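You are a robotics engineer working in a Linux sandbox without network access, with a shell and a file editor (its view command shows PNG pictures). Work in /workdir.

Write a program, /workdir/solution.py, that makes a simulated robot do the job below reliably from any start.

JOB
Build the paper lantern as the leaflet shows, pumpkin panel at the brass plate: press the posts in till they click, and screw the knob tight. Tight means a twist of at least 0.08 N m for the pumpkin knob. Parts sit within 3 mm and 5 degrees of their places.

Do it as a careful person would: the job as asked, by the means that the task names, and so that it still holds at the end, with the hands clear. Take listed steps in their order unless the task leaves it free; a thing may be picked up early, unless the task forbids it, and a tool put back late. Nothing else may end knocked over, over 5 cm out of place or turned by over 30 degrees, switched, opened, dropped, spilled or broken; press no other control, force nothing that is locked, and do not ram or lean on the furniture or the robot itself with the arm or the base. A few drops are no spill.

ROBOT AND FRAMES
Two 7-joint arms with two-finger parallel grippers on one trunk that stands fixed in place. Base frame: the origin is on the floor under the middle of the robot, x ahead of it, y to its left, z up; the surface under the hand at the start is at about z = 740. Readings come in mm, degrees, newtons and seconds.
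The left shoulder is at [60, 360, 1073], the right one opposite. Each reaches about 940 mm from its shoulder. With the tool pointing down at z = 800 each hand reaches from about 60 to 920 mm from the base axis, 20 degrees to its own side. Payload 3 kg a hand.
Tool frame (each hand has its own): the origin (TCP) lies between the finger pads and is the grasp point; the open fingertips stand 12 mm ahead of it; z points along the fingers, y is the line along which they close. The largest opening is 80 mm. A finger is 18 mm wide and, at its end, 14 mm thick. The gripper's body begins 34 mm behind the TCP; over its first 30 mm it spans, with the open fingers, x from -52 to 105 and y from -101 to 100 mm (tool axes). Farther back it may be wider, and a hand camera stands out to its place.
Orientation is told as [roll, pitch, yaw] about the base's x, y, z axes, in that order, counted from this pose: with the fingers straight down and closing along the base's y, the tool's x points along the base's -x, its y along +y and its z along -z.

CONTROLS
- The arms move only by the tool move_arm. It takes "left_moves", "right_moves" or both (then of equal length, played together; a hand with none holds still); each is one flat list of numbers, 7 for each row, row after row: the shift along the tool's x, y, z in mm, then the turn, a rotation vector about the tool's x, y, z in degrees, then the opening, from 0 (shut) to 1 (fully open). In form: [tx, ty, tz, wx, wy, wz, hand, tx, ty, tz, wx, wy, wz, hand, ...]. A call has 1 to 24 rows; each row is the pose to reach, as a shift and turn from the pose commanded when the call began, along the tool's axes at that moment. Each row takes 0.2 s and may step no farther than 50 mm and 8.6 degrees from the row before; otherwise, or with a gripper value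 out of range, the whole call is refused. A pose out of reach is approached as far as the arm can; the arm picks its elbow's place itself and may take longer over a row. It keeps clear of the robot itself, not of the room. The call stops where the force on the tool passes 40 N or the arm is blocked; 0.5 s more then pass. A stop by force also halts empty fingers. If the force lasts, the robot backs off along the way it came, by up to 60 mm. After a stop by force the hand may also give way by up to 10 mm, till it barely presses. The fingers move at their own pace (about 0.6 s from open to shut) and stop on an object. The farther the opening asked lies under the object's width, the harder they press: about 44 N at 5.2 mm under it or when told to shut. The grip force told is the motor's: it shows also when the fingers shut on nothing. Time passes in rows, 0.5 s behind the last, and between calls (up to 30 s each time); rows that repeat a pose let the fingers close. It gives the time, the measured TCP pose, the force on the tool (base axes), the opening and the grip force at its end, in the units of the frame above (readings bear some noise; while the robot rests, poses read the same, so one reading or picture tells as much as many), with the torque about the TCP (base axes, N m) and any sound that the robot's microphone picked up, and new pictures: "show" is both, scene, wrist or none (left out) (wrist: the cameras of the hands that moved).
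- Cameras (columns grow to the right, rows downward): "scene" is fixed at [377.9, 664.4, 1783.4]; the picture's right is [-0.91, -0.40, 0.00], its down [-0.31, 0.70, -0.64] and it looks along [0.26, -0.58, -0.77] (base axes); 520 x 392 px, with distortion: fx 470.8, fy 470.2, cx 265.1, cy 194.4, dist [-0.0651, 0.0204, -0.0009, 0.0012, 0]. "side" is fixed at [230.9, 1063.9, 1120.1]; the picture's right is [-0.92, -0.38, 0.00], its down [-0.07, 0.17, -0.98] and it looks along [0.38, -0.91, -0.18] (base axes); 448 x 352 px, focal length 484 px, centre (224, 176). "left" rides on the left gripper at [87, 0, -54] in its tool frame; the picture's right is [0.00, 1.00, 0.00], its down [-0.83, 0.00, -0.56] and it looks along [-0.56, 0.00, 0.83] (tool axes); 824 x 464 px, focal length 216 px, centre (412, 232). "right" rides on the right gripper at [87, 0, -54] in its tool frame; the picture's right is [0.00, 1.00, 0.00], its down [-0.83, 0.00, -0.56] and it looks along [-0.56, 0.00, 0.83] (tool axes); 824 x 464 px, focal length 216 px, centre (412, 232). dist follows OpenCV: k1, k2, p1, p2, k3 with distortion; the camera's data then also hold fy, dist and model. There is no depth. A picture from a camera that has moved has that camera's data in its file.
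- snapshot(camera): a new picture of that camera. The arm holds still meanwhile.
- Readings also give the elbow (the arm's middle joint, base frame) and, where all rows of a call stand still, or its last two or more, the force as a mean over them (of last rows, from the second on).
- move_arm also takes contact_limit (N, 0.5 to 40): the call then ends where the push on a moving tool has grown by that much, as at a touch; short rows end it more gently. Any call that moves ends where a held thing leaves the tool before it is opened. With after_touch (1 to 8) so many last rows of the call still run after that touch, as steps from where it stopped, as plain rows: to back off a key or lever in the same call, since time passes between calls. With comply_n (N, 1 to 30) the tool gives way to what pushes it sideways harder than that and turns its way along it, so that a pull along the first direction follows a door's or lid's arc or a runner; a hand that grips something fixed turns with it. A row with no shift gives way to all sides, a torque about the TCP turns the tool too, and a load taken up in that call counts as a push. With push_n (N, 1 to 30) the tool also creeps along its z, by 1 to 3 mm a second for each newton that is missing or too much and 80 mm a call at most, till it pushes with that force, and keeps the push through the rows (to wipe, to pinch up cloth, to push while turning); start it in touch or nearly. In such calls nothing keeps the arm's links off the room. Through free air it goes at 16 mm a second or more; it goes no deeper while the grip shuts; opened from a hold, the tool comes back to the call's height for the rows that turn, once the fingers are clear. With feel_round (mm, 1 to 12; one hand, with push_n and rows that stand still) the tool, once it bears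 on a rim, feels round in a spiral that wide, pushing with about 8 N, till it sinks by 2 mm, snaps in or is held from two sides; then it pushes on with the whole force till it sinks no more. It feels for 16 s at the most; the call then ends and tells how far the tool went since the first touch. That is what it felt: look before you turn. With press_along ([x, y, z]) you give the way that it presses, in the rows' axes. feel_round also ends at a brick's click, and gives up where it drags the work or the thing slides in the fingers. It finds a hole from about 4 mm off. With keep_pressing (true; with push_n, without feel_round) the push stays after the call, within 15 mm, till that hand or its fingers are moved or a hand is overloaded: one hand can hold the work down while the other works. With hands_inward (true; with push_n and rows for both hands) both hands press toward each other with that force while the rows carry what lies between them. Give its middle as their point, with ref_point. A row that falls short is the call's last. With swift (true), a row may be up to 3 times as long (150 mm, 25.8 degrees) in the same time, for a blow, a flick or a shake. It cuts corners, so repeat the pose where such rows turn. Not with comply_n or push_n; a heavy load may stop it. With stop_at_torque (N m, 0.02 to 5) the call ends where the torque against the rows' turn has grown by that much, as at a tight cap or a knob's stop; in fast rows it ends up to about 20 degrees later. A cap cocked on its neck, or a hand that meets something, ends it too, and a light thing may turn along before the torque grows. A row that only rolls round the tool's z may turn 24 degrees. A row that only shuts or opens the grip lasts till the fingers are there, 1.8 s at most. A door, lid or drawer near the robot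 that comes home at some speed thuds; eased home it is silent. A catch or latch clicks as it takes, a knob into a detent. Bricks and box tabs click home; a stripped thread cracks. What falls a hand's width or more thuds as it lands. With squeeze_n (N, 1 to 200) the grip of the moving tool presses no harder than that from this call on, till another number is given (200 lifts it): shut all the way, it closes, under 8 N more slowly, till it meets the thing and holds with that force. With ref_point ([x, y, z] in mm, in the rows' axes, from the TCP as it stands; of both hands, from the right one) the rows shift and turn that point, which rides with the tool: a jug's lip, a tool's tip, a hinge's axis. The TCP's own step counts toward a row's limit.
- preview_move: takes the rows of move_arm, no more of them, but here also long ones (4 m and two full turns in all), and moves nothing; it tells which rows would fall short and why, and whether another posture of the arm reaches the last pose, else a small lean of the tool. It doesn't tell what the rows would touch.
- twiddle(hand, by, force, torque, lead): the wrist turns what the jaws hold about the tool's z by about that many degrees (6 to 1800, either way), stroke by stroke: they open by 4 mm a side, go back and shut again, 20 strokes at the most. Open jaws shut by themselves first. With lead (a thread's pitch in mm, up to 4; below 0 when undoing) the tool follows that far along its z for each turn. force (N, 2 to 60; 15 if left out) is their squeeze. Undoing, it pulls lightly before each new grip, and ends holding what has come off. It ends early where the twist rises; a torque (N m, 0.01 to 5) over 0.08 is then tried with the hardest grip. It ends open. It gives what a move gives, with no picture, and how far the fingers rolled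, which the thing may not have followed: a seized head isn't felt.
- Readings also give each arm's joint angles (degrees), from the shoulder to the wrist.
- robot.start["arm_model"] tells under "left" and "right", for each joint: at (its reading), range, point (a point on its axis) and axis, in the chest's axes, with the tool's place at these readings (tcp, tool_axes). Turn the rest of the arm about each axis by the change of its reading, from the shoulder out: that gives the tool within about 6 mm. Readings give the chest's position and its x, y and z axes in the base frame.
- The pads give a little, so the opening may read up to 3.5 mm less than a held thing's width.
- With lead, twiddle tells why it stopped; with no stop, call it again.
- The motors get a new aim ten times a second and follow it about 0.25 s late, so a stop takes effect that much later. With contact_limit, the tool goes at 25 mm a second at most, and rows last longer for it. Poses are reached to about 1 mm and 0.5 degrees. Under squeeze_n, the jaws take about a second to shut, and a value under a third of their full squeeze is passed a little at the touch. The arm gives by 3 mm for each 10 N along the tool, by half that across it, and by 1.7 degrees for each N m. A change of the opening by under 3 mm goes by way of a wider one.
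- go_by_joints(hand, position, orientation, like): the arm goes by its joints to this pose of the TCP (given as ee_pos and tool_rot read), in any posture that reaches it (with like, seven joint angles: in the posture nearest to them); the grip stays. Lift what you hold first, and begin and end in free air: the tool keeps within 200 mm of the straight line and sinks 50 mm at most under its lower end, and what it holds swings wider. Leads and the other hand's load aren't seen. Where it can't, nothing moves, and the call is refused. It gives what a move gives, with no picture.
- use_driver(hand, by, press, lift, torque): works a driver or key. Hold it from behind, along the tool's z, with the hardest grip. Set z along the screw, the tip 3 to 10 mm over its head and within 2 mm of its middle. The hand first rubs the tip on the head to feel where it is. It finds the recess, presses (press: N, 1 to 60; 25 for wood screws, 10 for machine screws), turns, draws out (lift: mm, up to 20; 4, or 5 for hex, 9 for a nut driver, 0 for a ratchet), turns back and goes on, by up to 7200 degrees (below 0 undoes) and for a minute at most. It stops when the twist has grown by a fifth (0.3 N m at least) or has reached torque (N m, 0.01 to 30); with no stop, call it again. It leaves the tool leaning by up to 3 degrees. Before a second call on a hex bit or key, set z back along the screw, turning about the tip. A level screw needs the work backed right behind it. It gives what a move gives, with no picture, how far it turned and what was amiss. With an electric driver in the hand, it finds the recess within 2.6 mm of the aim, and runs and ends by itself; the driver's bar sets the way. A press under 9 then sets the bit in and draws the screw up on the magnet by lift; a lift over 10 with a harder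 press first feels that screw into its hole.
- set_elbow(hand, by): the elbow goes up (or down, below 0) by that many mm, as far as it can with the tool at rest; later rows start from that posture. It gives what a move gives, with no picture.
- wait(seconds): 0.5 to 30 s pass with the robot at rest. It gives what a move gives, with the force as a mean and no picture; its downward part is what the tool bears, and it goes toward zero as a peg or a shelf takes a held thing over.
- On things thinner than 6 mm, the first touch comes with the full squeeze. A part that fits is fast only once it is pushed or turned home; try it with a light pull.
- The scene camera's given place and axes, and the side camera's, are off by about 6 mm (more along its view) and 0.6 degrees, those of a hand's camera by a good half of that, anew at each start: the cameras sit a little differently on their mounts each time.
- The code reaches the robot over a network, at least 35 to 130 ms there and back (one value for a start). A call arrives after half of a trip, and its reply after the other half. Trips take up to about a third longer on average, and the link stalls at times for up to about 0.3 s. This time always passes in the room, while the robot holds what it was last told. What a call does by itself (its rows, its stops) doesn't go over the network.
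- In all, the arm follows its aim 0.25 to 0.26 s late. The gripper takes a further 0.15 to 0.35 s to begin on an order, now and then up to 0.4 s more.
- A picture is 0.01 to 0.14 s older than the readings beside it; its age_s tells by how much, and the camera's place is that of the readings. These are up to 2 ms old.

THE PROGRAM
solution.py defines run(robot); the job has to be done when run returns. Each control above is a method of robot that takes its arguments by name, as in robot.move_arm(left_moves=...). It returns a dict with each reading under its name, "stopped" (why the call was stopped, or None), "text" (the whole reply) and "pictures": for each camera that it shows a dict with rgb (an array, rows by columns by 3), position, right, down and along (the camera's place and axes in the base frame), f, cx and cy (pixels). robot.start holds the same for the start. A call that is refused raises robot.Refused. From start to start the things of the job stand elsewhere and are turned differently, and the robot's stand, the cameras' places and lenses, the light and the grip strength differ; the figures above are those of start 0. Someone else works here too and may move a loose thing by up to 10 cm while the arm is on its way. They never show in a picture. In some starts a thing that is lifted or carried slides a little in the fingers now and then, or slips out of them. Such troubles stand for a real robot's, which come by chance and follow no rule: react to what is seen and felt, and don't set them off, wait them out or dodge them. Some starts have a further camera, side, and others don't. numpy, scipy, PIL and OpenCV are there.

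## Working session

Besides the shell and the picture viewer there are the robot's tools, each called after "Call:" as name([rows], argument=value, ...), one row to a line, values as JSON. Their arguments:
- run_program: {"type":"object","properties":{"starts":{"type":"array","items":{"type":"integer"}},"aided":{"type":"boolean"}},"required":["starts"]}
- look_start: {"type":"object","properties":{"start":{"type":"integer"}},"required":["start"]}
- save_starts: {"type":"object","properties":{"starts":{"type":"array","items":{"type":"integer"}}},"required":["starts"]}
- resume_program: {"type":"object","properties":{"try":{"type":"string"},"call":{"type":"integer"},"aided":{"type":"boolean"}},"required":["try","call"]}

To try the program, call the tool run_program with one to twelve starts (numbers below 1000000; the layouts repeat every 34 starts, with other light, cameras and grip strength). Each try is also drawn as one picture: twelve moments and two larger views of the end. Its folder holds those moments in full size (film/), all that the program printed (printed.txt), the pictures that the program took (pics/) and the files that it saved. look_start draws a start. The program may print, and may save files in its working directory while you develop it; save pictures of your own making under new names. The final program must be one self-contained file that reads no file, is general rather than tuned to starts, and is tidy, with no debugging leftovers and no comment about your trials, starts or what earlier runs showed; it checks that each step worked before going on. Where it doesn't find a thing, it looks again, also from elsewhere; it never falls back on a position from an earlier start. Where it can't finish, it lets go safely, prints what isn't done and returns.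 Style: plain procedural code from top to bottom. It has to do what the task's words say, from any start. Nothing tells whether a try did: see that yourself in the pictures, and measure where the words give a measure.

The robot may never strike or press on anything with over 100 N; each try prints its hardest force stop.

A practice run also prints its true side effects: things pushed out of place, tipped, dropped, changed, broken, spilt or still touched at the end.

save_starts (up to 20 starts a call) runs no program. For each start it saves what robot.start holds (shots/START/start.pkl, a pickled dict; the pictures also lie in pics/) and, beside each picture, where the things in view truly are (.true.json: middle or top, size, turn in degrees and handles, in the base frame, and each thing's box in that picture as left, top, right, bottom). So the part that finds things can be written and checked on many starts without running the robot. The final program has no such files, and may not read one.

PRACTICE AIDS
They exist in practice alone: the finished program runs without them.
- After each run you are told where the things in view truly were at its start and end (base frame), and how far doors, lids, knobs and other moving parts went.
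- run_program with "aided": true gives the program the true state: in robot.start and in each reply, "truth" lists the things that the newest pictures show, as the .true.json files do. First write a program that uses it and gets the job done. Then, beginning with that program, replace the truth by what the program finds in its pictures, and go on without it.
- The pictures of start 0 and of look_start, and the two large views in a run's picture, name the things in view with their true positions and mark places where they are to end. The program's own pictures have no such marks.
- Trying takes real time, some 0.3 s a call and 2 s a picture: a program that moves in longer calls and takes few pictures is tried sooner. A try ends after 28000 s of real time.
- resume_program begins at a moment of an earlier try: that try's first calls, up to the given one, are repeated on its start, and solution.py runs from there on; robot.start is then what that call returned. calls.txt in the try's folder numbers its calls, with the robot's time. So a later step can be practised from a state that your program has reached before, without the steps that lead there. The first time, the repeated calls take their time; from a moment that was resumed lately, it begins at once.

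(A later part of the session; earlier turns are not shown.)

```bash
cd /workdir; cat solution.py | sed -n 1,520p
```

```text
"""Builds the paper lantern: posts, tea light, four panels, roof and knob.

Every part is modelled as a few convex pieces. The same pieces serve to find the part in
the hand cameras' pictures, to measure its pose by its edges, and to keep the hands clear.
Lengths are in mm, angles in degrees, and poses are 4 x 4 matrices in the base frame.
"""
import itertools

import cv2
import numpy as np
from scipy.ndimage import gaussian_filter1d, map_coordinates
from scipy.spatial import ConvexHull
from scipy.spatial.transform import Rotation


# ---------------------------------------------------------------- poses

def pose(position=(0, 0, 0), turn=(0, 0, 0)):
    """The pose with this position and this rotation vector."""
    matrix = np.eye(4)
    matrix[:3, :3] = Rotation.from_rotvec(turn, degrees=True).as_matrix()
    matrix[:3, 3] = position
    return matrix


def upright(x, y, z, yaw=0.0):
    return pose((x, y, z), (0, 0, yaw))


def shifted(matrix, x=0.0, y=0.0, z=0.0):
    return pose((x, y, z)) @ matrix


def turn_of(matrix):
    return Rotation.from_matrix(matrix[:3, :3]).as_rotvec(degrees=True)


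def yaw_of(matrix):
    return np.degrees(np.arctan2(-matrix[0, 1], matrix[1, 1]))


def lean_of(matrix):
    return np.degrees(np.arccos(min(1.0, abs(matrix[2, 2]))))


def apart(a, b):
    """The level distance between two poses."""
    return np.linalg.norm(a[:2, 3] - b[:2, 3])


def angle_between(a, b):
    return np.linalg.norm(turn_of(inverse(a) @ b))


def carried(matrix, points):
    return np.asarray(points, float) @ matrix[:3, :3].T + matrix[:3, 3]


inverse = np.linalg.inv


# ---------------------------------------------------------------- shapes

def piece(points, colour=None, inset=3.0, solid=True):
    """A convex piece. Its colour shows at least inset mm deep inside its outline."""
    points = np.array(points, float)
    planes = np.unique(ConvexHull(points).equations.round(5), axis=0) if solid else None
    return {"points": points, "planes": planes, "colour": colour, "inset": inset}


def corners(xs, ys, zs):
    return list(itertools.product(xs, ys, zs))


def lathed(profile, x=0.0, y=0.0, count=24):
    """Points on a round body, from its (radius, height) pairs."""
    angles = np.linspace(0, 2 * np.pi, count, endpoint=False)
    return [(x + r * np.cos(a), y + r * np.sin(a), z) for r, z in profile for a in angles]


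def placed(shape, matrix):
    back = inverse(matrix)
    return [dict(p, points=carried(matrix, p["points"]),
                 planes=None if p["planes"] is None else p["planes"] @ back) for p in shape]


# ---------------------------------------------------------------- the kit and the hand

TABLE_Z = 740.0
# Counted from the mat's middle: the part of the table that is searched, and its front edge.
TABLE_SPAN = np.array([210.0, 510.0])
TABLE_FRONT = -205.0
MAT_Z = 746.0
MAT_HALF = np.array([150.0, 400.0])
FOOT_TOP = 16.0
SOCKETS = [(47.0, -47.0), (47.0, 47.0), (-47.0, -47.0), (-47.0, 47.0)]
POST_SEAT = 6.0
POST_IN_RACK = 2.0
ROOF_SEAT = 126.0
KNOB_SEAT = 42.0
KNOB_PITCH = 1.0
# How far ahead of the TCP the fingertips hold a panel's edge.
TIP_DEPTH = 4.0
LOOSE = ("tea light", "knob", "roof")

# Each shape has its origin in the middle of its underside. The foot's brass plate faces its -x,
# and a panel's front faces its -x.
FOOT = ([piece(lathed([(24.4, 21.9)]), "brass", 1.5, solid=False),
         piece(corners((-62, 62), (-62, 62), (0, 16)), "dark", 4.0),
         piece(corners((-62.7, -52.7), (-22.1, 22.1), (16,)), "brass", 0, solid=False)]
        + [piece(corners((x - 6.3, x + 6.3), (y - 6.3, y + 6.3), (16,)), "hole", 0, solid=False)
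           for x, y in SOCKETS])
POST = [piece(corners((-8.9, 8.9), (-8.9, 8.9), (10.3, 118.4)) + corners((-7.7, 7.7), (-7.7, 7.7), (119.9,)), "dark"),
        piece(lathed([(2.7, 120.1), (2.7, 124.9), (1.6, 127.4)], count=12), "brass", 2.0),
        piece(corners((-5.8, 5.8), (-5.8, 5.8), (1.5, 10.3)) + corners((-4.5, 4.5), (-4.5, 4.5), (0,)), "dark", 0)]
PANEL_POINTS = corners((-1.5, 1.5), (-41.2, 41.2), (3, 108.1)) + corners((-1.5, 1.5), (-37.3, 37.3), (0,))
HOLDER = [piece(corners((-8.5, 8.5), (-30, 30), (0, 20)))]
RACK = [piece(corners((-15, 15), (-31, 31), (-2, 9.3)))]
TEA_LIGHT = [piece(lathed([(19.1, 1.1), (19.1, 17.5)]), "white", 4.0),
             piece(lathed([(2, 17.5), (4, 26), (0.5, 37)], count=8))]
ROOF = [piece(corners((-40, 40), (-40, 40), (5.5,)), "purple", 4.0, solid=False),
        piece(corners((-61.7, 61.7), (-61.7, 61.7), (0, 5)), "dark", 4.0),
        piece(corners((-38, 38), (-38, 38), (5,)) + corners((-16.5, 16.5), (-16.5, 16.5), (21,))),
        piece(corners((-16.5, 16.5), (-16.5, 16.5), (21, 42))),
        piece(lathed([(2.9, 42), (2.9, 49), (2, 51.2)], count=12), "brass", 0)]
KNOB = [piece(lathed([(14.8 * np.cos(a), 10.8 + 14.3 * np.sin(a)) for a in np.radians(range(-42, 37, 13))], count=16),
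              "orange", 4.0),
        piece(lathed([(2.5, 19), (2, 28)], count=6))]
LEAFLET = [piece(corners((0,), (-210, 210), (0,)) + corners((172,), (-210, 210), (265,))
                 + corners((193,), (-200, 200), (0,)), "white", 8.0)]
# How a small thing may lean on the mat's edge.
LEANS = [pose((0, 0, 9)) @ pose(turn=(20 * np.cos(a), 20 * np.sin(a), 0)) @ pose((0, 0, -9))
         for a in np.radians(range(0, 360, 45))]

HAND_BODY = [piece(corners((-13, 13), (-101, 101), (-34,)) + corners((-31, 31), (-103, 103), (-95, -105))),
             piece(corners((-53, -28), (-15, 15), (-43, -79))),
             piece(corners((72, 108), (-15, 15), (-47, -81))),
             piece(corners((75,), (-5, 5), (-64, -74)) + corners((28,), (-5, 5), (-85, -95))),
             piece(lathed([(45, -105), (45, -200)], count=12))]


def gripper_shape(opening):
    shape = list(HAND_BODY)
    for side in (-1, 1):
        near = opening / 2
        shape.append(piece(corners((-9, 9), (side * near, side * (near + 15)), (12.4, -10))))
        shape.append(piece(corners((-9, 9), (side * (near + 7), side * (near + 15)), (-8,))
                           + corners((-11, 11), (side * (near + 14), side * (near + 30)), (-26, -34))))
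    return shape


def part(shape, **facts):
    """What is known of a part.

    To find it: the level it rests at, the yaws and leans to try, the stand it sits in, the spread
    of its pose, and the least match with a picture that counts.
    To grip it: the hands, the height of the grip, the width there, the yaws, tilts, slides and
    asides of the hand that hold it well, and the swings it may make in the hand. A tall part that
    has toppled needs its top grip or its side grip, which override these.
    To fit it: its seat in the lantern, the depth it goes in, the push that takes it there, and the
    leeway above the seat within which it is home.
    """
    return {"shape": shape, "level": MAT_Z, "yaws": (0,), "leans": [], "stand": [], "spread": (5, 5, 0, 0, 0, 5),
            "least_match": 0.7, "hands": ("right", "left"), "squeeze": 60, "grip_yaws": range(0, 360, 15),
            "tilts": (0,), "slides": ((0, 0),), "asides": (0,), "scoops": (0,), "swings": (0,), "depth": 0, "push": 4,
            "leeway": 2.5, "has_front": False, "top_grip": {}, "side_grip": {}, "hand": None, **facts}


def edge_grip(height, tilt, slides):
    """A grip with the fingertips on a panel's edge. If it leans too far for that, they scoop it up."""
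    return {"opening": 13, "height": height, "tilts": (tilt,), "slides": slides,
            "scoops": (0, 20, -20, 35, -35, 45, -45)}


def post(x, y):
    return part(POST, level=MAT_Z + POST_IN_RACK, stand=RACK, spread=(4, 4, 0, 0.3, 0.3, 3), hands=("left", "right"),
                height=98, width=17.6, opening=40, grip_yaws=(0, 180), tilts=(0, 8, 16, -8, -16, 24),
                side_grip={"opening": 27, "height": 45, "grip_yaws": (90, -90), "tilts": (90, 75, 105, 60, 120),
                           "slides": [(-7, rise) for rise in (0, 15, -15, -30)]},
                seat=upright(x, y, POST_SEAT), depth=10, push=12, leeway=1.0)


def panel(colour, side, hands):
    return part([piece(PANEL_POINTS, colour)], stand=HOLDER, spread=(4, 4, 0, 0, 0.5, 3), hands=hands,
                height=94, width=2.4, opening=25, grip_yaws=(90, -90), swings=range(-12, 13, 2),
                tilts=(0, 8, -8, 16, -16, 22, -22, 28, -28, 40, -40),
                slides=((0, 0), (10, 0), (-10, 0), (20, 0), (-20, 0), (20, 6), (-20, 6)),
                top_grip=edge_grip(108 + TIP_DEPTH, 0, [(x, 0) for x in (0, 12, -12, 24, -24, 32, -32)]),
                side_grip=edge_grip(45, 90, [(-41 - TIP_DEPTH, z) for z in (0, 10, -10, 20, -20, -32)]),
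                seat=upright(0, 0, 0, side) @ upright(-47, 0, FOOT_TOP), depth=109, has_front=True)


def kit():
    """The parts in the order of the leaflet's steps."""
    return {"foot": part(FOOT, yaws=range(-45, 45, 15), height=29.4, width=46.1, opening=64, squeeze=30,
                         tilts=(0, 6, -6, 12, -12), least_match=0.55, has_front=True),
            **{f"post {number}": post(x, y) for number, (x, y) in enumerate(SOCKETS, 1)},
            "tea light": part(TEA_LIGHT, level=MAT_Z - 2, spread=(5, 5, 4, 3, 3, 0), height=19.5, width=36.3,
                              opening=58, squeeze=30, asides=(0, 8, -8, 14, -14), seat=upright(0, 0, FOOT_TOP),
                              depth=6, leans=LEANS),
            "acorn panel": panel("red", -90, ("right", "left")),
            "leaf panel": panel("green", 180, ("left", "right")),
            "bat panel": panel("purple", 90, ("right", "left")),
            "pumpkin panel": panel("orange", 0, ("left", "right")),
            "roof": part(ROOF, yaws=range(-40, 50, 10), spread=(5, 5, 1, 0.5, 0.5, 5), height=36, width=33.8,
                         opening=55, grip_yaws=(0, 90, 180, 270), tilts=(0, 10, -10), asides=(0, 8, -8, 14, -14),
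                         swings=range(-12, 13, 2), seat=upright(0, 0, ROOF_SEAT), depth=8, push=6),
            "knob": part(KNOB, spread=(5, 5, 2, 0, 0, 0), height=15.5, width=27.7, opening=50, squeeze=30,
                         asides=(0, 8, -8, 14, -14), seat=upright(0, 0, ROOF_SEAT + KNOB_SEAT), depth=9,
                         leeway=7.3)}


# ---------------------------------------------------------------- seeing

# Where a hand camera sits by design: its right, down and viewing axes and its place, in the tool frame.
CAMERA_PITCH = np.radians(34.25)
CAMERA_MOUNT = np.array([[0, -np.cos(CAMERA_PITCH), -np.sin(CAMERA_PITCH), 87],
                         [1, 0, 0, 0],
                         [0, -np.sin(CAMERA_PITCH), np.cos(CAMERA_PITCH), -54],
                         [0, 0, 0, 1]])
MAT_RGB = np.array([125.0, 180.0, 152.0])
# For each colour: weights on red, green and blue that grow toward the inside of such a piece.
CONTRAST = {"dark": (-0.33, -0.34, -0.33), "hole": (-0.66, -0.68, -0.66), "brass": (0.7, 0.3, -1.0),
            "purple": (0.2, -1.0, 0.8), "white": (0.3, 0.0, 0.7), "orange": (1.0, -0.4, -0.6),
            "red": (0.6, -0.8, -0.2), "green": (0.0, 0.8, -1.0),
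            "grey": [(-0.33, -0.34, -0.33), (0.67, -2.34, 0.67)]}
# The colours that have no edges inside a piece, other than by shading.
PLAIN_COLOURS = ("purple", "orange", "red", "green")

mounts = {"left": CAMERA_MOUNT.copy(), "right": CAMERA_MOUNT.copy()}
gains = {}


def white_balance(rgb):
    """The gain on each channel that gives the cutting mat its known colour."""
    r, g, b = rgb.reshape(-1, 3).astype(float).T
    greenish = (g > 1.15 * r) & (b > 0.65 * g) & (b < 1.15 * g) & (g > 50) & (g < 250)
    if greenish.sum() < 3000:
        return None
    return MAT_RGB / np.median(np.c_[r, g, b][greenish], axis=0)


def colour_masks(rgb):
    hue, sat, val = cv2.split(cv2.cvtColor(cv2.GaussianBlur(rgb, (0, 0), 0.7), cv2.COLOR_RGB2HSV))
    dark = (val < 115) & (sat < 0.3 + 8 / (val + 1))
    mat = (hue > 120) & (hue < 185) & (sat > 0.14)
    return {"dark": dark, "mat": mat, "grey": dark & ~mat,
            "brass": (hue > 30) & (hue < 70) & (sat > 0.5),
            "purple": (hue > 250) & (hue < 305) & (sat > 0.33),
            "white": (sat < 0.17) & (val > 135),
            "orange": (hue > 10) & (hue < 34) & (sat > 0.56),
            "red": ((hue > 340) | (hue < 10)) & (sat > 0.5),
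            "green": (hue > 70) & (hue < 112) & (sat > 0.42)}


def look_alike(a, b):
    """Grey is the dark colour too, but told from the shadows on the mat."""
    return a == b or {a, b} == {"dark", "grey"}


def make_view(hand, picture, tool, opening):
    gain = white_balance(picture["rgb"])
    if gain is not None:
        gains[hand] = gain
    rgb = (picture["rgb"] * gains.get(hand, np.ones(3))).astype(np.float32)
    return {"hand": hand, "tool": tool, "rgb": rgb, "masks": colour_masks(rgb), "f": picture["f"],
            "centre": np.array([picture["cx"], picture["cy"]]) - 0.5,
            "fingers": placed(gripper_shape(opening), tool)}


def camera_of(view):
    return view["tool"] @ mounts[view["hand"]]


def project(view, points, camera=None):
    local = carried(inverse(camera_of(view) if camera is None else camera), points)
    return local[..., :2] / np.maximum(local[..., 2:], 1e-3) * view["f"] + view["centre"]


def in_picture(view, pixels, border=4):
    height, width = view["rgb"].shape[:2]
    return np.all((pixels > border) & (pixels < np.array([width, height]) - 1 - border), axis=-1)


def blocked(eye, points, pieces, margin):
    """Which of the points lie behind one of the pieces, each grown by the margin."""
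    result = np.zeros(len(points), bool)
    for p in pieces:
        if p["planes"] is None:
            continue
        normals, offsets = p["planes"][:, :3], p["planes"][:, 3] - margin
        start = normals @ eye + offsets
        facing = start > 0
        if facing.any():
            end = points @ normals.T + offsets
            near = np.flatnonzero((end[:, facing] < 0).all(axis=1))
            if len(near):
                crossing = start / (start - end[near] + 1e-12)
                leave = np.where((end[near] > 0) & ~facing, crossing, 1.0).min(axis=1)
                result[near] |= crossing[:, facing].max(axis=1) < leave
    return result


def outlines(view, shape, others, spacing=4.0):
    """The visible outline of each coloured piece: (piece, points, outward normals in the
    picture, outward steps of 1 mm in space, number of points on the whole outline)."""
    camera = camera_of(view)
    eye = camera[:3, 3]
    found = []
    for p in shape:
        if p["colour"] is None or ((p["points"] - eye) @ camera[:3, 2]).min() < 10:
            continue
        pixels = project(view, p["points"])
        order = cv2.convexHull(pixels.astype(np.float32), returnPoints=False)[:, 0]
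        ring, flat = p["points"][order], pixels[order]
        sides = np.roll(flat, -1, axis=0) - flat
        lengths = np.linalg.norm(sides, axis=1) + 1e-9
        ends = np.cumsum(lengths)
        along = np.linspace(0, ends[-1], int(np.clip(ends[-1] / spacing, 12, 240)), endpoint=False) + 0.5
        if len(ring) < 10:
            short = (lengths > 2.5) & (lengths < 3 * spacing)
            along = np.concatenate([along] + [ends[short] - share * lengths[short] for share in (0.35, 0.5, 0.65)])
        side = np.minimum(np.searchsorted(ends, along), len(ends) - 1)
        fraction = (1 - (ends[side] - along) / lengths[side])[:, None]
        points = ring[side] * (1 - fraction) + np.roll(ring, -1, axis=0)[side] * fraction
        normals = np.c_[sides[side, 1], -sides[side, 0]] / lengths[side, None]
        outward = normals @ camera[:3, :2].T
        keep = in_picture(view, project(view, points)) & ~blocked(eye, points, view["fingers"], 1.5)
        keep &= ~blocked(eye, points, shape, -0.3) & ~blocked(eye, points, others, 0.5)
        alike = [q for q in shape + others if look_alike(q["colour"], p["colour"]) and q is not p]
        keep &= ~blocked(eye, eye + 3 * (points + 1.5 * outward - eye), alike, 0.0)
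        if keep.any():
            found.append((p, points[keep], normals[keep], outward[keep], len(points)))
    return found


def colour_at(view, colour, points):
    pixels = project(view, points)
    inside = in_picture(view, pixels, 0)
    columns, rows = np.moveaxis(np.where(inside[..., None], pixels, 0).round().astype(int), -1, 0)
    return view["masks"][colour][rows, columns] & inside


def match(view, shape, others, shifts=np.zeros((1, 3))):
    """For each shift of the shape, how much of its outline parts its colour from another.
    A shape that is mostly hidden scores low."""
    total, weight, whole = np.zeros(len(shifts)), 0.0, 0.0
    for p, points, _, outward, count in outlines(view, shape, others, spacing=7.0):
        if p["inset"] > 0:
            inner = colour_at(view, p["colour"], points - p["inset"] * outward + shifts[:, None])
            outer = colour_at(view, p["colour"], points + 4.5 * outward + shifts[:, None])
            total += np.sqrt(len(points)) * (inner & ~outer).mean(axis=1)
            weight += np.sqrt(len(points))
            whole += np.sqrt(count)
    return total / max(weight, 0.7 * whole, 3.0)


def search(view, shape, others, centre, span, yaws=(0,), tile=60.0, step=3.0):
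    """Likely poses of the shape within span of the centre pose, as (score, pose), the best first."""
    offsets = np.arange(-tile / 2, tile / 2, step)
    shifts = np.array([(x, y, 0.0) for x in offsets for y in offsets])

    def best_near(start):
        scores = match(view, placed(shape, start), others, shifts)
        return scores.max(), shifted(start, *np.median(shifts[scores >= scores.max() - 0.02], axis=0))

    def distinct(candidates):
        kept = []
        for score, where in sorted(candidates, key=lambda item: -item[0]):
            if all(apart(where, other) > 35 for _, other in kept):
                kept.append((score, where))
        return kept[:6]

    counts = np.ceil(np.asarray(span) / tile - 0.5).astype(int)
    tiles = [shifted(centre, i * tile, j * tile) for i, j in itertools.product(*(range(-n, n + 1) for n in counts))]
    found = distinct(best_near(middle) for middle in tiles if colour_at(
        view, shape[0]["colour"], carried(middle, shape[0]["points"])[:, None] + shifts[::3]).any())
    return distinct(best_near(where @ upright(0, 0, 0, yaw)) for _, where in found for yaw in yaws)


def edges_near(view, colour, pixels, normals, reach):
    """The nearest edge of this colour along each normal: (offsets in pixels, contrasts)."""
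    key = "contrast " + colour
    if key not in view:
        view[key] = (view["rgb"] @ np.array(CONTRAST[colour], np.float32, ndmin=2).T).min(axis=2)
    steps = np.arange(-reach - 2, reach + 2.01, 0.25)
    tangents = np.c_[-normals[:, 1], normals[:, 0]]
    profile = 0
    for aside in (-1.0, 0.0, 1.0):
        line = pixels[:, None] + normals[:, None] * steps[:, None] + aside * tangents[:, None]
        profile = profile + map_coordinates(view[key], [line[..., 1], line[..., 0]], order=1, mode="nearest") / 3
    slope = -8 * gaussian_filter1d(profile, 2.4, axis=1, order=1, mode="nearest")
    peaks = (slope[:, 1:-1] >= slope[:, :-2]) & (slope[:, 1:-1] > slope[:, 2:]) & (abs(steps[1:-1]) <= reach)
    merit = np.where(peaks, slope[:, 1:-1] * np.exp(-0.5 * (steps[1:-1] / reach) ** 2), 0)
    best, rows = merit.argmax(axis=1) + 1, np.arange(len(pixels))
    before, top, after = slope[rows, best - 1], slope[rows, best], slope[rows, best + 1]
    fraction = np.clip(0.5 * (before - after) / np.minimum(before - 2 * top + after, -1e-6), -1, 1)
    offsets = steps[best] + 0.25 * fraction
    found = merit.max(axis=1) > 0
    if colour in PLAIN_COLOURS:
        beyond = pixels + normals * (offsets[:, None] + 3)
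        found &= ~map_coordinates(view["masks"][colour], beyond.T[::-1], order=0)
    return offsets, np.where(found, top, 0)


def balanced_mean(values, normals):
    """The mean over an outline, in which its upright and its level stretches count alike."""
    return np.mean(values @ normals ** 2 / (np.sum(normals ** 2, axis=0) + 1e-9))


def edge_share(view, shape, others):
    """How well the outline of each piece lies on edges in the picture, from 0 to 1."""
    shares = [0.0]
    for p, points, normals, _, _ in outlines(view, shape, others):
        offsets, contrast = edges_near(view, p["colour"], project(view, points), normals, 3)
        shares.append(balanced_mean(np.clip((contrast - 8) / 25, 0, 1) * np.exp(-(offsets / 2) ** 2), normals))
    return np.sum(shares) / max(1, len(shares) - 1)


def refine(views, shape, others, start, spread, reaches=(5, 3, 2, 1.5), with_mount=False):
    """Fits the shape's edges to the views, from the start pose. The spread tells how far the pose
    may be off: shifts along and turns about its own axes. The camera's mount may be fitted along
    with it. Returns the pose and the share of the outline that fits."""
    hand, before = views[0]["hand"], dict(mounts)
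    spread = np.r_[spread, (4, 4, 4, 0.6, 0.6, 0.6) if with_mount else np.zeros(6)]
    free = np.flatnonzero(spread)
    change = np.zeros(12)

    def misses(values):
        where, askew = start @ pose(values[:3], values[3:6]), pose(values[6:9], values[9:])
        gaps = []
        for view, points, normals, seen, _ in marks:
            camera = view["tool"] @ before[view["hand"]] @ askew
            gaps.append(((project(view, carried(where, points), camera) - seen) * normals).sum(axis=1))
        return np.concatenate(gaps)

    share = 0.0
    for reach in reaches:
        where = start @ pose(change[:3], change[3:6])
        marks, leeway = [], []
        for view in views:
            for p, points, normals, outward, _ in outlines(view, placed(shape, where), others):
                pixels = project(view, points)
                leeway += list(np.linalg.norm(project(view, points + 0.6 * outward) - pixels, axis=1).clip(min=1))
                offsets, contrast = edges_near(view, p["colour"], pixels, normals, reach)
                marks.append((view, carried(inverse(where), points), normals, pixels + normals * offsets[:, None],
                              np.clip((contrast - 8) / 25, 0, 1)))
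        if not marks:
            return start, 0.0
        trust = np.concatenate([mark[4] for mark in marks])
        for _ in range(4):
            miss = misses(change)
            slopes = np.stack([(misses(change + 0.01 * np.eye(12)[i]) - miss) / 0.01 for i in free], axis=1)
            weights = trust / (1 + (miss / (0.3 * reach)) ** 2) ** 2
            prior = 1 / spread[free] ** 2
            change[free] -= np.linalg.solve(slopes.T @ (weights[:, None] * slopes) + np.diag(prior),
                                            slopes.T @ (weights * miss) + prior * change[free])
        share = balanced_mean((abs(misses(change)) < leeway) & (trust > 0), np.vstack([mark[2] for mark in marks]))
        mounts[hand] = before[hand] @ pose(change[6:9], change[9:])
    return start @ pose(change[:3], change[3:6]), share


def evidence(view, colour, others, table, doubtful):
    """A map of the picture: 1 where the colour shows on the table, and -1 where it doesn't show.
    Where one of the other pieces may account for the colour, it counts as doubtful."""
    camera = camera_of(view)
    pixels = np.dstack(np.indices(view["rgb"].shape[:2])[::-1])
    rays = np.dstack([(pixels - view["centre"]) / view["f"], np.ones(pixels.shape[:2])]) @ camera[:3, :3].T
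    ground = camera[:2, 3] + rays[..., :2] * (TABLE_Z - camera[2, 3]) / np.minimum(rays[..., 2:], -1e-3)
    on_table = (abs(ground - table[:2, 3]) < TABLE_SPAN).all(axis=2)
    votes = np.where(view["masks"][colour], on_table, -1).astype(np.float32)
    for p in others + view["fingers"]:
        if carried(inverse(camera), p["points"])[:, 2].min() > 10:
            outline = cv2.convexHull(project(view, p["points"]).round().astype(np.int32))
            cover = cv2.fillConvexPoly(np.zeros(votes.shape, np.uint8), outline, 1)
            cover = cv2.dilate(cover, np.ones((5, 5))) > 0
            explained = p["colour"] is None or look_alike(p["colour"], colour)
            votes[cover] = votes[cover].clip(-0.5, doubtful if explained else 1)
    return cv2.GaussianBlur(votes, (0, 0), 1.0)


def frame_marks(low, high):
    """Points a little inside the edges of a box."""
    steps = itertools.product(*(np.linspace(-1, 1, max(2, int(size / 9))) for size in high - low))
    return (low + high) / 2 + np.array([v for v in steps if sum(np.abs(v) == 1) > 1]) * (0.45 * (high - low) - 1)


def votes_for(points, maps):
    """How far the maps of evidence, each with its view, speak for each point."""
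    return np.mean([map_coordinates(votes, np.moveaxis(project(view, points), -1, 0)[::-1], order=1)
                    for view, votes in maps], axis=0)


def settle(marks, maps, starts, scatter, turning):
    """Scatters the poses less and less, and keeps those whose marks get the most votes.
    Returns the score and the pose of the best."""
    chance, count = np.random.default_rng(0), 3000
    places, turns = starts[:, :3, 3], Rotation.from_matrix(starts[:, :3, :3])
    for scale in np.geomspace(scatter, 0.5, 16):
        picks = chance.integers(len(places), size=count)
        places = places[picks] + chance.normal(0, scale / 2, (count, 3))
        turns = turns[picks] * Rotation.from_rotvec(chance.normal(0, scale, (count, 3)) * turning, degrees=True)
        scores = votes_for(places[:, None] + marks @ turns.inv().as_matrix(), maps).mean(axis=1)
        best = np.argsort(-scores)[:count // 20]
        places, turns = places[best], turns[best]
    return scores.max(), pose(places[0], turns[0].as_rotvec(degrees=True))


# ---------------------------------------------------------------- moving

SHOULDERS = {"left": np.array([60.0, 360.0, 1073.0]), "right": np.array([60.0, -360.0, 1073.0])}
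MIRROR = {"left": -1, "right": 1}
OTHER = {"left": "right", "right": "left"}
DOWN = np.diag([-1.0, 1.0, -1.0, 1.0])

link = {"robot": None, "reply": None, "sounds": ""}
aims, aim_weights, openings = {}, {}, {}


class Stuck(Exception):
```

```bash
cd /workdir; sed -n 520,960p solution.py
```

```text
class Stuck(Exception):
    """The job can't go on."""


def pointing_down(x, y, z, yaw=0.0, tilt=0.0):
    """A tool pose. The tilt leans the hand toward its camera."""
    return upright(x, y, z, yaw) @ pose(turn=(0, -tilt, 0)) @ DOWN


def above(tool, rise):
    """The tool pose, raised within the plane of its pads."""
    up = (0, 0, 1) - tool[2, 1] * tool[:3, 1]
    return shifted(tool, *(rise * up / np.linalg.norm(up)))


def reading(hand, name):
    return np.array(link["reply"][f"{hand}_{name}"], float)


def tool_pose(hand):
    turn = Rotation.from_euler("xyz", reading(hand, "tool_rot"), degrees=True).as_rotvec(degrees=True)
    return pose(reading(hand, "ee_pos"), turn) @ DOWN


def take_aim(hand):
    """Takes the measured pose for the commanded one."""
    aims[hand], aim_weights[hand] = tool_pose(hand), 1


def command(control, **arguments):
    reply = link["reply"] = getattr(link["robot"], control)(**arguments)
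    link["sounds"] += " ".join(line for line in reply["text"].splitlines() if line.startswith("heard"))
    return reply


def stance(hand, tool):
    """The tool's position, its lean about x and y, and its yaw counted within the wrist's range."""
    axis = np.cross((0, 0, -1), tool[:3, 2])
    lean = axis / (np.linalg.norm(axis) + 1e-12) * lean_of(tool)
    middle = wrist_middle(hand, tool)
    yaw = (yaw_of(pose(turn=-lean) @ tool @ DOWN) - middle + 180) % 360 - 180 + middle
    return np.r_[tool[:3, 3], lean[:2], yaw]


def bearing(hand, where):
    x, y, _ = where[:3, 3] - SHOULDERS[hand]
    return np.degrees(np.arctan2(y, x))


def wrist_middle(hand, tool):
    """The yaw at which the wrist is in the middle of its range."""
    return bearing(hand, tool) + 45 * MIRROR[hand]


def spare_reach(hand, tool):
    wrist = tool[:3, 3] - 207 * tool[:3, 2] - SHOULDERS[hand]
    along = wrist @ tool[:3, 2]
    return 716 - np.hypot(along, np.sqrt(wrist @ wrist - along ** 2) - 88)


def can_reach(hand, tool, stretch):
    return spare_reach(hand, tool) > -stretch and abs(stance(hand, tool)[5] - wrist_middle(hand, tool)) < 148


def drawn_in(hand, tool):
    """The pose, drawn toward the shoulder until it is within reach."""
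    inward = SHOULDERS[hand][:2] - tool[:2, 3]
    for _ in range(3):
        tool = shifted(tool, *(inward / np.linalg.norm(inward) * max(0, -spare_reach(hand, tool))))
    return tool


def play(hand, poses, **options):
    """Sends the poses as rows, and keeps track of the commanded pose. True if all were reached."""
    for first in range(0, len(poses), 20):
        batch = poses[first:first + 20]
        steps = [inverse(aims[hand]) @ p for p in batch]
        rows = [float(v) for s in steps for v in (*s[:3, 3], *turn_of(s), openings[hand] / 80)]
        reply = command("move_arm", **{hand + "_moves": rows}, **options)
        if reply["stopped"] or "out of reach" in reply["text"]:
            take_aim(hand)
            return False
        aims[hand] = batch[-1]
        if np.linalg.norm(reading(hand, "ft_force")) < 2.5:
            aim_weights[hand] = min(aim_weights[hand] + 1, 8)
            miss = inverse(aims[hand]) @ tool_pose(hand)
            aims[hand] = aims[hand] @ pose(miss[:3, 3] / aim_weights[hand], turn_of(miss) / aim_weights[hand])
    return True


def move(hand, *way, step=45.0, turn=7.5, **options):
    """Goes through the poses in straight lines."""
    poses, start = [], stance(hand, aims[hand])
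    for target in way:
        end = stance(hand, target)
        distance, angle = np.linalg.norm((end - start).reshape(2, 3), axis=1)
        count = int(np.ceil(max(distance / step, angle / turn)))
        poses += [pose(v[:3], (v[3], v[4], 0)) @ upright(0, 0, 0, v[5]) @ DOWN
                  for v in np.linspace(start, end, count + 1)[1:]]
        start = end
    return play(hand, poses, **options)


def elbow_swing(hand):
    """How far the elbow stands off the upright plane through the shoulder and the wrist."""
    wrist = aims[hand] @ pose((0, 0, -207))
    return abs(carried(upright(0, 0, 0, -bearing(hand, wrist)), reading(hand, "elbow") - SHOULDERS[hand])[1])


def set_opening(hand, opening, **options):
    openings[hand] = opening
    play(hand, [aims[hand]] * 5, **options)
    return float(reading(hand, "width"))


def look(hand):
    picture = link["robot"].snapshot(camera=hand)["pictures"][hand]
    return make_view(hand, picture, tool_pose(hand), float(reading(hand, "width")))


# ---------------------------------------------------------------- finding

# Poses (x, y, z, yaw), counted from the mat's middle, from which the right hand's camera overlooks
# its side of the table. The left hand's are their mirror images.
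LOOKOUTS = [(50, -330, 265, 90), (-150, -330, 285, 0), (-170, -130, 285, 0)]
FURTHER_LOOKOUTS = [(50, -200, 265, 0), (-130, -330, 265, 90), (-90, -80, 265, 130), (-200, -200, 265, -45)]
FIRST_LOOKOUTS = [(560, -130, 1030, 0), (480, -200, 1100, 0), (640, -250, 1050, 45)]
RESTS = {"left": (430, 340, 1060), "right": (430, -340, 1060)}
REST_JOINTS = [0, -31, 0, 150, 0, 60, 0]

things = {}


def body_of(name):
    return placed(things[name]["shape"], things[name]["pose"])


def scenery(*left_out):
    return [p for name, thing in things.items() if "pose" in thing and name not in left_out for p in body_of(name)]


def held_by(hand):
    return [name for name, thing in things.items() if thing["hand"] == hand]


def rest(hand):
    """Takes the hand out of the other's way, and its elbow back on top, away from the wall."""
    home = pointing_down(*RESTS[hand])
    if apart(aims[hand], home) > 5 and travel(hand, home) and elbow_swing(hand) > 30:
        command("go_by_joints", hand=hand, position=list(RESTS[hand]), orientation=[0, 0, 0], like=REST_JOINTS)
        take_aim(hand)


def travel(hand, target):
    """Takes the hand, and what it holds, to the target, over the top of everything on the table."""
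    if apart(target, pose(RESTS[hand])) > 5 and not held_by(OTHER[hand]):
        rest(OTHER[hand])
    if apart(aims[hand], target) > 12 or angle_between(aims[hand], target) > 6:
        held = held_by(hand)
        load = [p for name in held for p in placed(things[name]["shape"], things[name]["held"])]
        points = np.vstack([p["points"] for p in gripper_shape(80) + load])
        hang = max(-(points @ tool[2, :3]).min() for tool in (aims[hand], target)) + (35 if held else 15)
        level = max([MAT_Z + 130] + [p["points"][:, 2].max() for p in scenery("leaflet", *held)]) + hang
        if not move(hand, *[drawn_in(hand, shifted(t, z=max(0, level - t[2, 3]))) for t in (aims[hand], target)]):
            return False
        if elbow_swing(hand) > 75:
            command("set_elbow", hand=hand, by=150)
            take_aim(hand)
    return move(hand, target)


def look_from(hand, tool):
    travel(hand, drawn_in(hand, tool))
    return look(hand)


def overlook(hand, spots):
    side, mat = MIRROR[hand], things["mat"]["pose"]
    return [look_from(hand, mat @ pointing_down(x, side * y, z, side * yaw)) for x, y, z, yaw in spots]


def views_round(hand, where):
    middle = upright(*where[:2, 3], MAT_Z, bearing(hand, where))
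    return [look_from(hand, middle @ upright(0, 0, 0, MIRROR[hand] * yaw) @ pointing_down(-short, 0, z))
            for yaw, short, z in ((-70, 20, 165), (0, 10, 235), (0, 60, 165), (110, 20, 165))]


def fit_edges(name, views, start):
    """The pose near the start that suits the views best, and the share of the outline that fits."""
    thing = things[name]
    shape, others, reaches = thing["shape"] + thing["stand"], scenery(name), (8, 5, 3, 2, 1.5)
    fits = [refine(views, shape, others, start, thing["spread"], reaches)]
    if fits[0][1] < 0.85:
        fits += [refine(views, shape, others, start @ lean, thing["spread"], reaches) for lean in thing["leans"]]
    return max(fits, key=lambda item: item[1])


def best_pose(name, views, centre, span):
    """The pose of the thing on which the two clearest views agree, or None."""
    thing = things[name]
    shape, others = thing["shape"] + thing["stand"], scenery(name)
    starts, found = [], []
    for view in views:
        for score, start in search(view, shape, others, centre, span, thing["yaws"])[:2]:
            if score > thing["least_match"] - 0.2 and all(apart(start, other) > 8 for other in starts):
                starts.append(start)
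    for start in starts:
        where, share = fit_edges(name, views, start)
        scores = sorted(match(view, placed(shape, where), others)[0] for view in views)[-2:]
        middle = carried(where, [thing["shape"][0]["points"].mean(axis=0)])
        possible = clearance(middle, others) > -3 and middle[0, 0] > things["mat"]["pose"][0, 3] + TABLE_FRONT
        if possible and share > 0.3 and scores[-1] > thing["least_match"] and scores[0] > thing["least_match"] - 0.15:
            found.append((sum(scores) + share, where))
    return max(found, key=lambda item: item[0])[1] if found else None


def look_closer(name, views):
    """Goes round the place where the thing's colour shows unaccounted for. Returns the thing's pose
    there, also if it lies on something or has toppled, or None."""
    thing, mat = things[name], things["mat"]["pose"]
    topples = bool(thing["side_grip"])
    if topples:
        thing["spread"] = (3, 3, 3, 3, 3, 5)
        thing["shape"] = [dict(p, colour="grey") if p["colour"] == "dark" else p for p in thing["shape"]]
    main, turning = thing["shape"][0], np.array([topples, topples, 1])
    low, high = main["points"].min(axis=0) * (1, 1, 0), main["points"].max(axis=0)
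    middle = (low + high) / 2
    marks = frame_marks(low - middle, high - middle)

    def maps_of(seen, doubtful):
        return [(view, evidence(view, main["colour"], scenery(name, "stands"), mat, doubtful)) for view in seen]

    maps = maps_of(views, 0)
    grid = carried(mat, list(itertools.product(*(np.arange(-s, s, 6) for s in TABLE_SPAN), range(0, 160, 6))))
    places = grid[np.argsort(-votes_for(grid, maps))[:300]].repeat(10, axis=0)
    turns = Rotation.random(len(places), random_state=0).as_rotvec(degrees=True) * turning
    rough = settle(marks, maps, np.array([pose(*start) for start in zip(places, turns)]), 15, turning)[1]
    close = views_round("left" if rough[1, 3] > 0 else "right", rough)
    score, rough = settle(marks, maps_of(views + 3 * close, 0.5), rough[None], 6, turning)
    if name.startswith("post"):
        rough = rough @ upright(0, 0, 0, np.degrees(np.arctan2(rough[2, 0], -rough[2, 1])))
    starts = [rough @ pose(turn=(flip, 0, 0)) @ pose(-middle) for flip in ((0, 180) if topples else (0,))]
    fits = [fit_edges(name, close, start) for start in starts]
    where, share = max(fits, key=lambda item: item[1])
    return where if score > 0.15 and share > 0.5 else None


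def find(name, views=()):
    """Searches the whole table for the thing, with more views from elsewhere until it shows."""
    thing = things[name]
    thing.pop("pose", None)
    views = list(views)
    for spots in ([] if views else LOOKOUTS, FURTHER_LOOKOUTS):
        views += overlook("right", spots) + overlook("left", spots)
        where = best_pose(name, views, upright(*things["mat"]["pose"][:2, 3], thing["level"]), TABLE_SPAN)
        if where is not None:
            break
    if where is None and name != "foot":
        where = look_closer(name, views)
    if where is None:
        raise Stuck(f"the {name} is not to be found")
    thing["pose"] = where


def measure(name, view):
    """Measures the thing from close by, also if it has been moved. False if it is not near."""
    thing = things[name]
    where, share = fit_edges(name, [view], thing["pose"])
    score = match(view, placed(thing["shape"], where), scenery(name))[0]
    if share < 0.5 or (share < 0.7 and score < 0.5):
        centre = upright(*thing["pose"][:2, 3], thing["level"], yaw_of(thing["pose"]))
        where = best_pose(name, [view], centre, (130, 130))
    if where is not None:
        thing["pose"] = where
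    return where is not None


def turn_plate_forward(views):
    """Of the foot's four sides, the one that isn't dark has the brass plate."""
    plate = corners((-60, -57, -55), (-15, -5, 5, 15), (FOOT_TOP,))
    things["foot"]["pose"] = min((things["foot"]["pose"] @ upright(0, 0, 0, yaw) for yaw in (0, 90, 180, 270)),
                                 key=lambda side: sum(colour_at(v, "dark", carried(side, plate)).sum() for v in views))


def calibrate(hand, wide_views):
    """Finds how the hand's camera sits on its mount, from views all round the foot."""
    for _ in range(3):
        foot = things["foot"]["pose"]
        views = views_round(hand, foot)
        mounts[hand] = CAMERA_MOUNT.copy()
        where, _ = refine(views + wide_views, FOOT, [], foot, (10, 10, 0, 0, 0, 5), (12, 8, 5, 3, 2, 1.5, 1.5),
                          with_mount=True)
        shares = [refine([view], FOOT, [], where, (0.2, 0.2, 0, 0, 0, 0.1), (1.5,))[1] for view in views]
        if min(shares) > 0.45:
            things["foot"]["pose"] = where
            turn_plate_forward(views)
            return
        wide_views = overlook(hand, LOOKOUTS)
        find("foot", wide_views)
    raise Stuck(f"the {hand} camera's views of the foot don't agree")


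def find_mat(views):
    """The pose of the cutting mat, from the ground that shows its colour, or None."""
    xs, ys = np.arange(400, 1050, 3.0), np.arange(-700, 700, 3.0)
    ground = np.stack([*np.meshgrid(xs, ys, indexing="ij"), np.full((len(xs), len(ys)), MAT_Z)], axis=-1)
    green = np.any([colour_at(view, "mat", ground) for view in views], axis=0).astype(np.uint8)
    green = cv2.morphologyEx(green, cv2.MORPH_OPEN, np.ones((7, 7)))
    if not green.any():
        return None
    _, patches = cv2.connectedComponents(cv2.dilate(green, np.ones((11, 11))))
    largest = (green > 0) & (patches == np.bincount(patches[green > 0]).argmax())
    middle, size, angle = cv2.minAreaRect(ground[largest][:, :2].astype(np.float32))
    return upright(*middle, MAT_Z, (angle + 45) % 90 - 45) if np.allclose(sorted(size), 2 * MAT_HALF, atol=50) else None


def survey():
    """Calibrates both cameras and finds the mat, the leaflet and every part."""
    views = []
    for spot in FIRST_LOOKOUTS:
        views.append(look_from("right", pointing_down(*spot)))
        mat = find_mat(views)
        if mat is not None:
            break
    else:
        raise Stuck("the mat is not to be found")
    things.update(kit(), mat=part([], pose=mat), stands=part([], pose=np.eye(4)))
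    views = overlook("right", LOOKOUTS)
    find("foot", views)
    calibrate("right", views)
    views += overlook("left", LOOKOUTS)
    calibrate("left", views[len(LOOKOUTS):])
    closer = find_mat(views)
    things["mat"]["pose"] = mat = mat if closer is None else closer
    leaflets = [item for view in views for item in search(view, LEAFLET, [], mat @ upright(200, 0, -6), (90, 330))[:1]]
    if leaflets:
        things["leaflet"] = part(LEAFLET, pose=max(leaflets, key=lambda item: item[0])[1])
    for name in sorted(list(kit())[1:], key=lambda name: -np.ptp(things[name]["shape"][0]["points"], axis=0).sum()):
        find(name, views)
        things["stands"]["shape"] += placed(things[name]["stand"], things[name]["pose"])
        things[name]["stand"] = []
    posts = [name for name in things if name.startswith("post")]
    for name, where in zip(posts, sorted((things[name]["pose"] for name in posts), key=lambda p: p[1, 3])):
        things[name]["pose"] = where
    for thing in things.values():
        thing["first_pose"] = thing["pose"]


# ---------------------------------------------------------------- planning

def surface_points(shape, spacing=6.0):
    points = []
    for p in shape:
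        for a, b, c in p["points"][ConvexHull(p["points"]).simplices]:
            count = int(max(np.linalg.norm([a - b, b - c, c - a], axis=1)) / spacing) + 1
            points += [a + (i * (b - a) + j * (c - a)) / count for i in range(count + 1) for j in range(count + 1 - i)]
    points = np.array(points)
    return points[np.unique((points / (0.7 * spacing)).round(), axis=0, return_index=True)[1]]


BODY_POINTS = surface_points(HAND_BODY)
FINGER_POINTS = surface_points(gripper_shape(0)[-2:], 4.0)


def clearance(points, pieces, limit=20.0):
    """How far the points stay from the pieces, up to the limit."""
    low, high = points.min(axis=0) - limit, points.max(axis=0) + limit
    for p in pieces:
        if p["planes"] is not None and (p["points"].max(axis=0) > low).all() and (p["points"].min(axis=0) < high).all():
            limit = min(limit, (points @ p["planes"][:, :3].T + p["planes"][:, 3]).max(axis=1).min())
    return limit


def comes_down_clear(tool, opening, others, own, margin):
    """Whether the hand can come down to this pose round the own pieces, clear of all else."""
    finger = FINGER_POINTS + (0, opening / 2, 0)
    fingers, body = carried(tool, np.vstack([finger, finger * (1, -1, 1)])), carried(tool, BODY_POINTS)
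    underside = min(p["points"][:, 2].min() for p in own)
    if fingers[:, 2].min() < min(underside - 1, MAT_Z + 1) or body[:, 2].min() < MAT_Z + margin:
        return False
    up = (above(tool, 1) - tool)[:3, 3]
    return all(clearance(fingers + rise * up, others, margin) >= margin
               and clearance(body + rise * up, others + own, margin) >= margin for rise in (0, 20, 45, 75, 105))


def grips(thing):
    """The ways to grip the thing, the plainest first. The grip is the tool's pose in the thing's
    frame once it is held; the offset leads from there to the pose at which the fingers shut."""
    def oddness(way):
        hand, yaw, tilt, slide, aside, scoop = way
        turned = abs((yaw_of(thing["pose"]) + yaw + 180) % 360 - 180)
        slope = abs(thing["pose"][2, :2] @ (-np.sin(np.radians(yaw)), np.cos(np.radians(yaw))))
        return (40 * thing["hands"].index(hand) + turned / 40 + 200 * max(0, slope - 0.05) + abs(scoop)
                + abs(tilt - thing["tilts"][0]) + abs(slide[0]) / 2 + 3 * abs(slide[1]) + abs(aside))

    ways = itertools.product(*(thing[key] for key in ("hands", "grip_yaws", "tilts", "slides", "asides", "scoops")))
    for hand, yaw, tilt, slide, aside, scoop in sorted(ways, key=oddness):
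        aside += 6 * np.tan(np.radians(scoop))
        yield {"hand": hand, "yaw": yaw, "scoop": scoop, "opening": min(80, thing["opening"] + 2 * abs(aside)),
               "grip": upright(0, 0, thing["height"], yaw) @ pointing_down(slide[0], 0, slide[1], 0, tilt),
               "offset": pose((0, 0, TIP_DEPTH), (scoop, 0, 0)) @ pose((0, aside, -TIP_DEPTH))}


def plan_grip(name, goal, failed=(), **facts):
    """A grip, unlike the failed ones, with which a hand can take the thing and put it at the goal,
    if there is one. The facts override the thing's own. None if there is no such grip."""
    thing = {**things[name], **facts}
    at_start, at_goal = scenery(name), scenery(name, "giver")

    def works(where, tool, opening, rise, others):
        return (lean_of(tool) < 60 and all(can_reach(plan["hand"], above(tool, up), stretch) for up in (0, rise))
                and comes_down_clear(tool, opening, others, placed(thing["shape"], where), margin))

    def is_like(old):
        return (plan["hand"] == old["hand"] and angle_between(plan["grip"], old["grip"]) < 20
                and np.linalg.norm((plan["grip"] - old["grip"])[:3, 3]) < 8)

    for margin, stretch in ((9.0, 0.0), (4.0, 0.0), (2.0, 0.0), (2.0, 2.5)):
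        for plan in grips(thing):
            tool = thing["pose"] @ plan["grip"] @ plan["offset"]
            if any(map(is_like, failed)) or not works(thing["pose"], tool, plan["opening"], 50, at_start):
                continue
            if goal is None:
                return plan
            for turn in (0,) if thing["has_front"] else np.array([0, 90, -90, 180]) - plan["yaw"]:
                where = goal @ upright(0, 0, 3, turn)
                if works(where, where @ plan["grip"], things[name]["opening"], thing["depth"] + 30, at_goal):
                    return dict(plan, turn=turn)
    return None


def mat_spots(border, step):
    xs, ys = (np.arange(-half, half, step) for half in MAT_HALF - border)
    return [things["mat"]["pose"] @ upright(x, y, 0) for x in xs for y in ys]


def in_the_way(name, where, spot):
    """Whether the loose thing, standing there, would hinder the foot's move to the spot or the work there."""
    radius = np.linalg.norm(things[name]["shape"][0]["points"][:, :2], axis=1).max() + (30 if name == "roof" else 0)
    track = np.linspace(things["foot"]["pose"][:2, 3], spot[:2, 3], 12)
    return abs(track - where[:2, 3]).max(axis=1).min() < 72 + radius or apart(where, spot) < 115 + 0.7 * radius
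```

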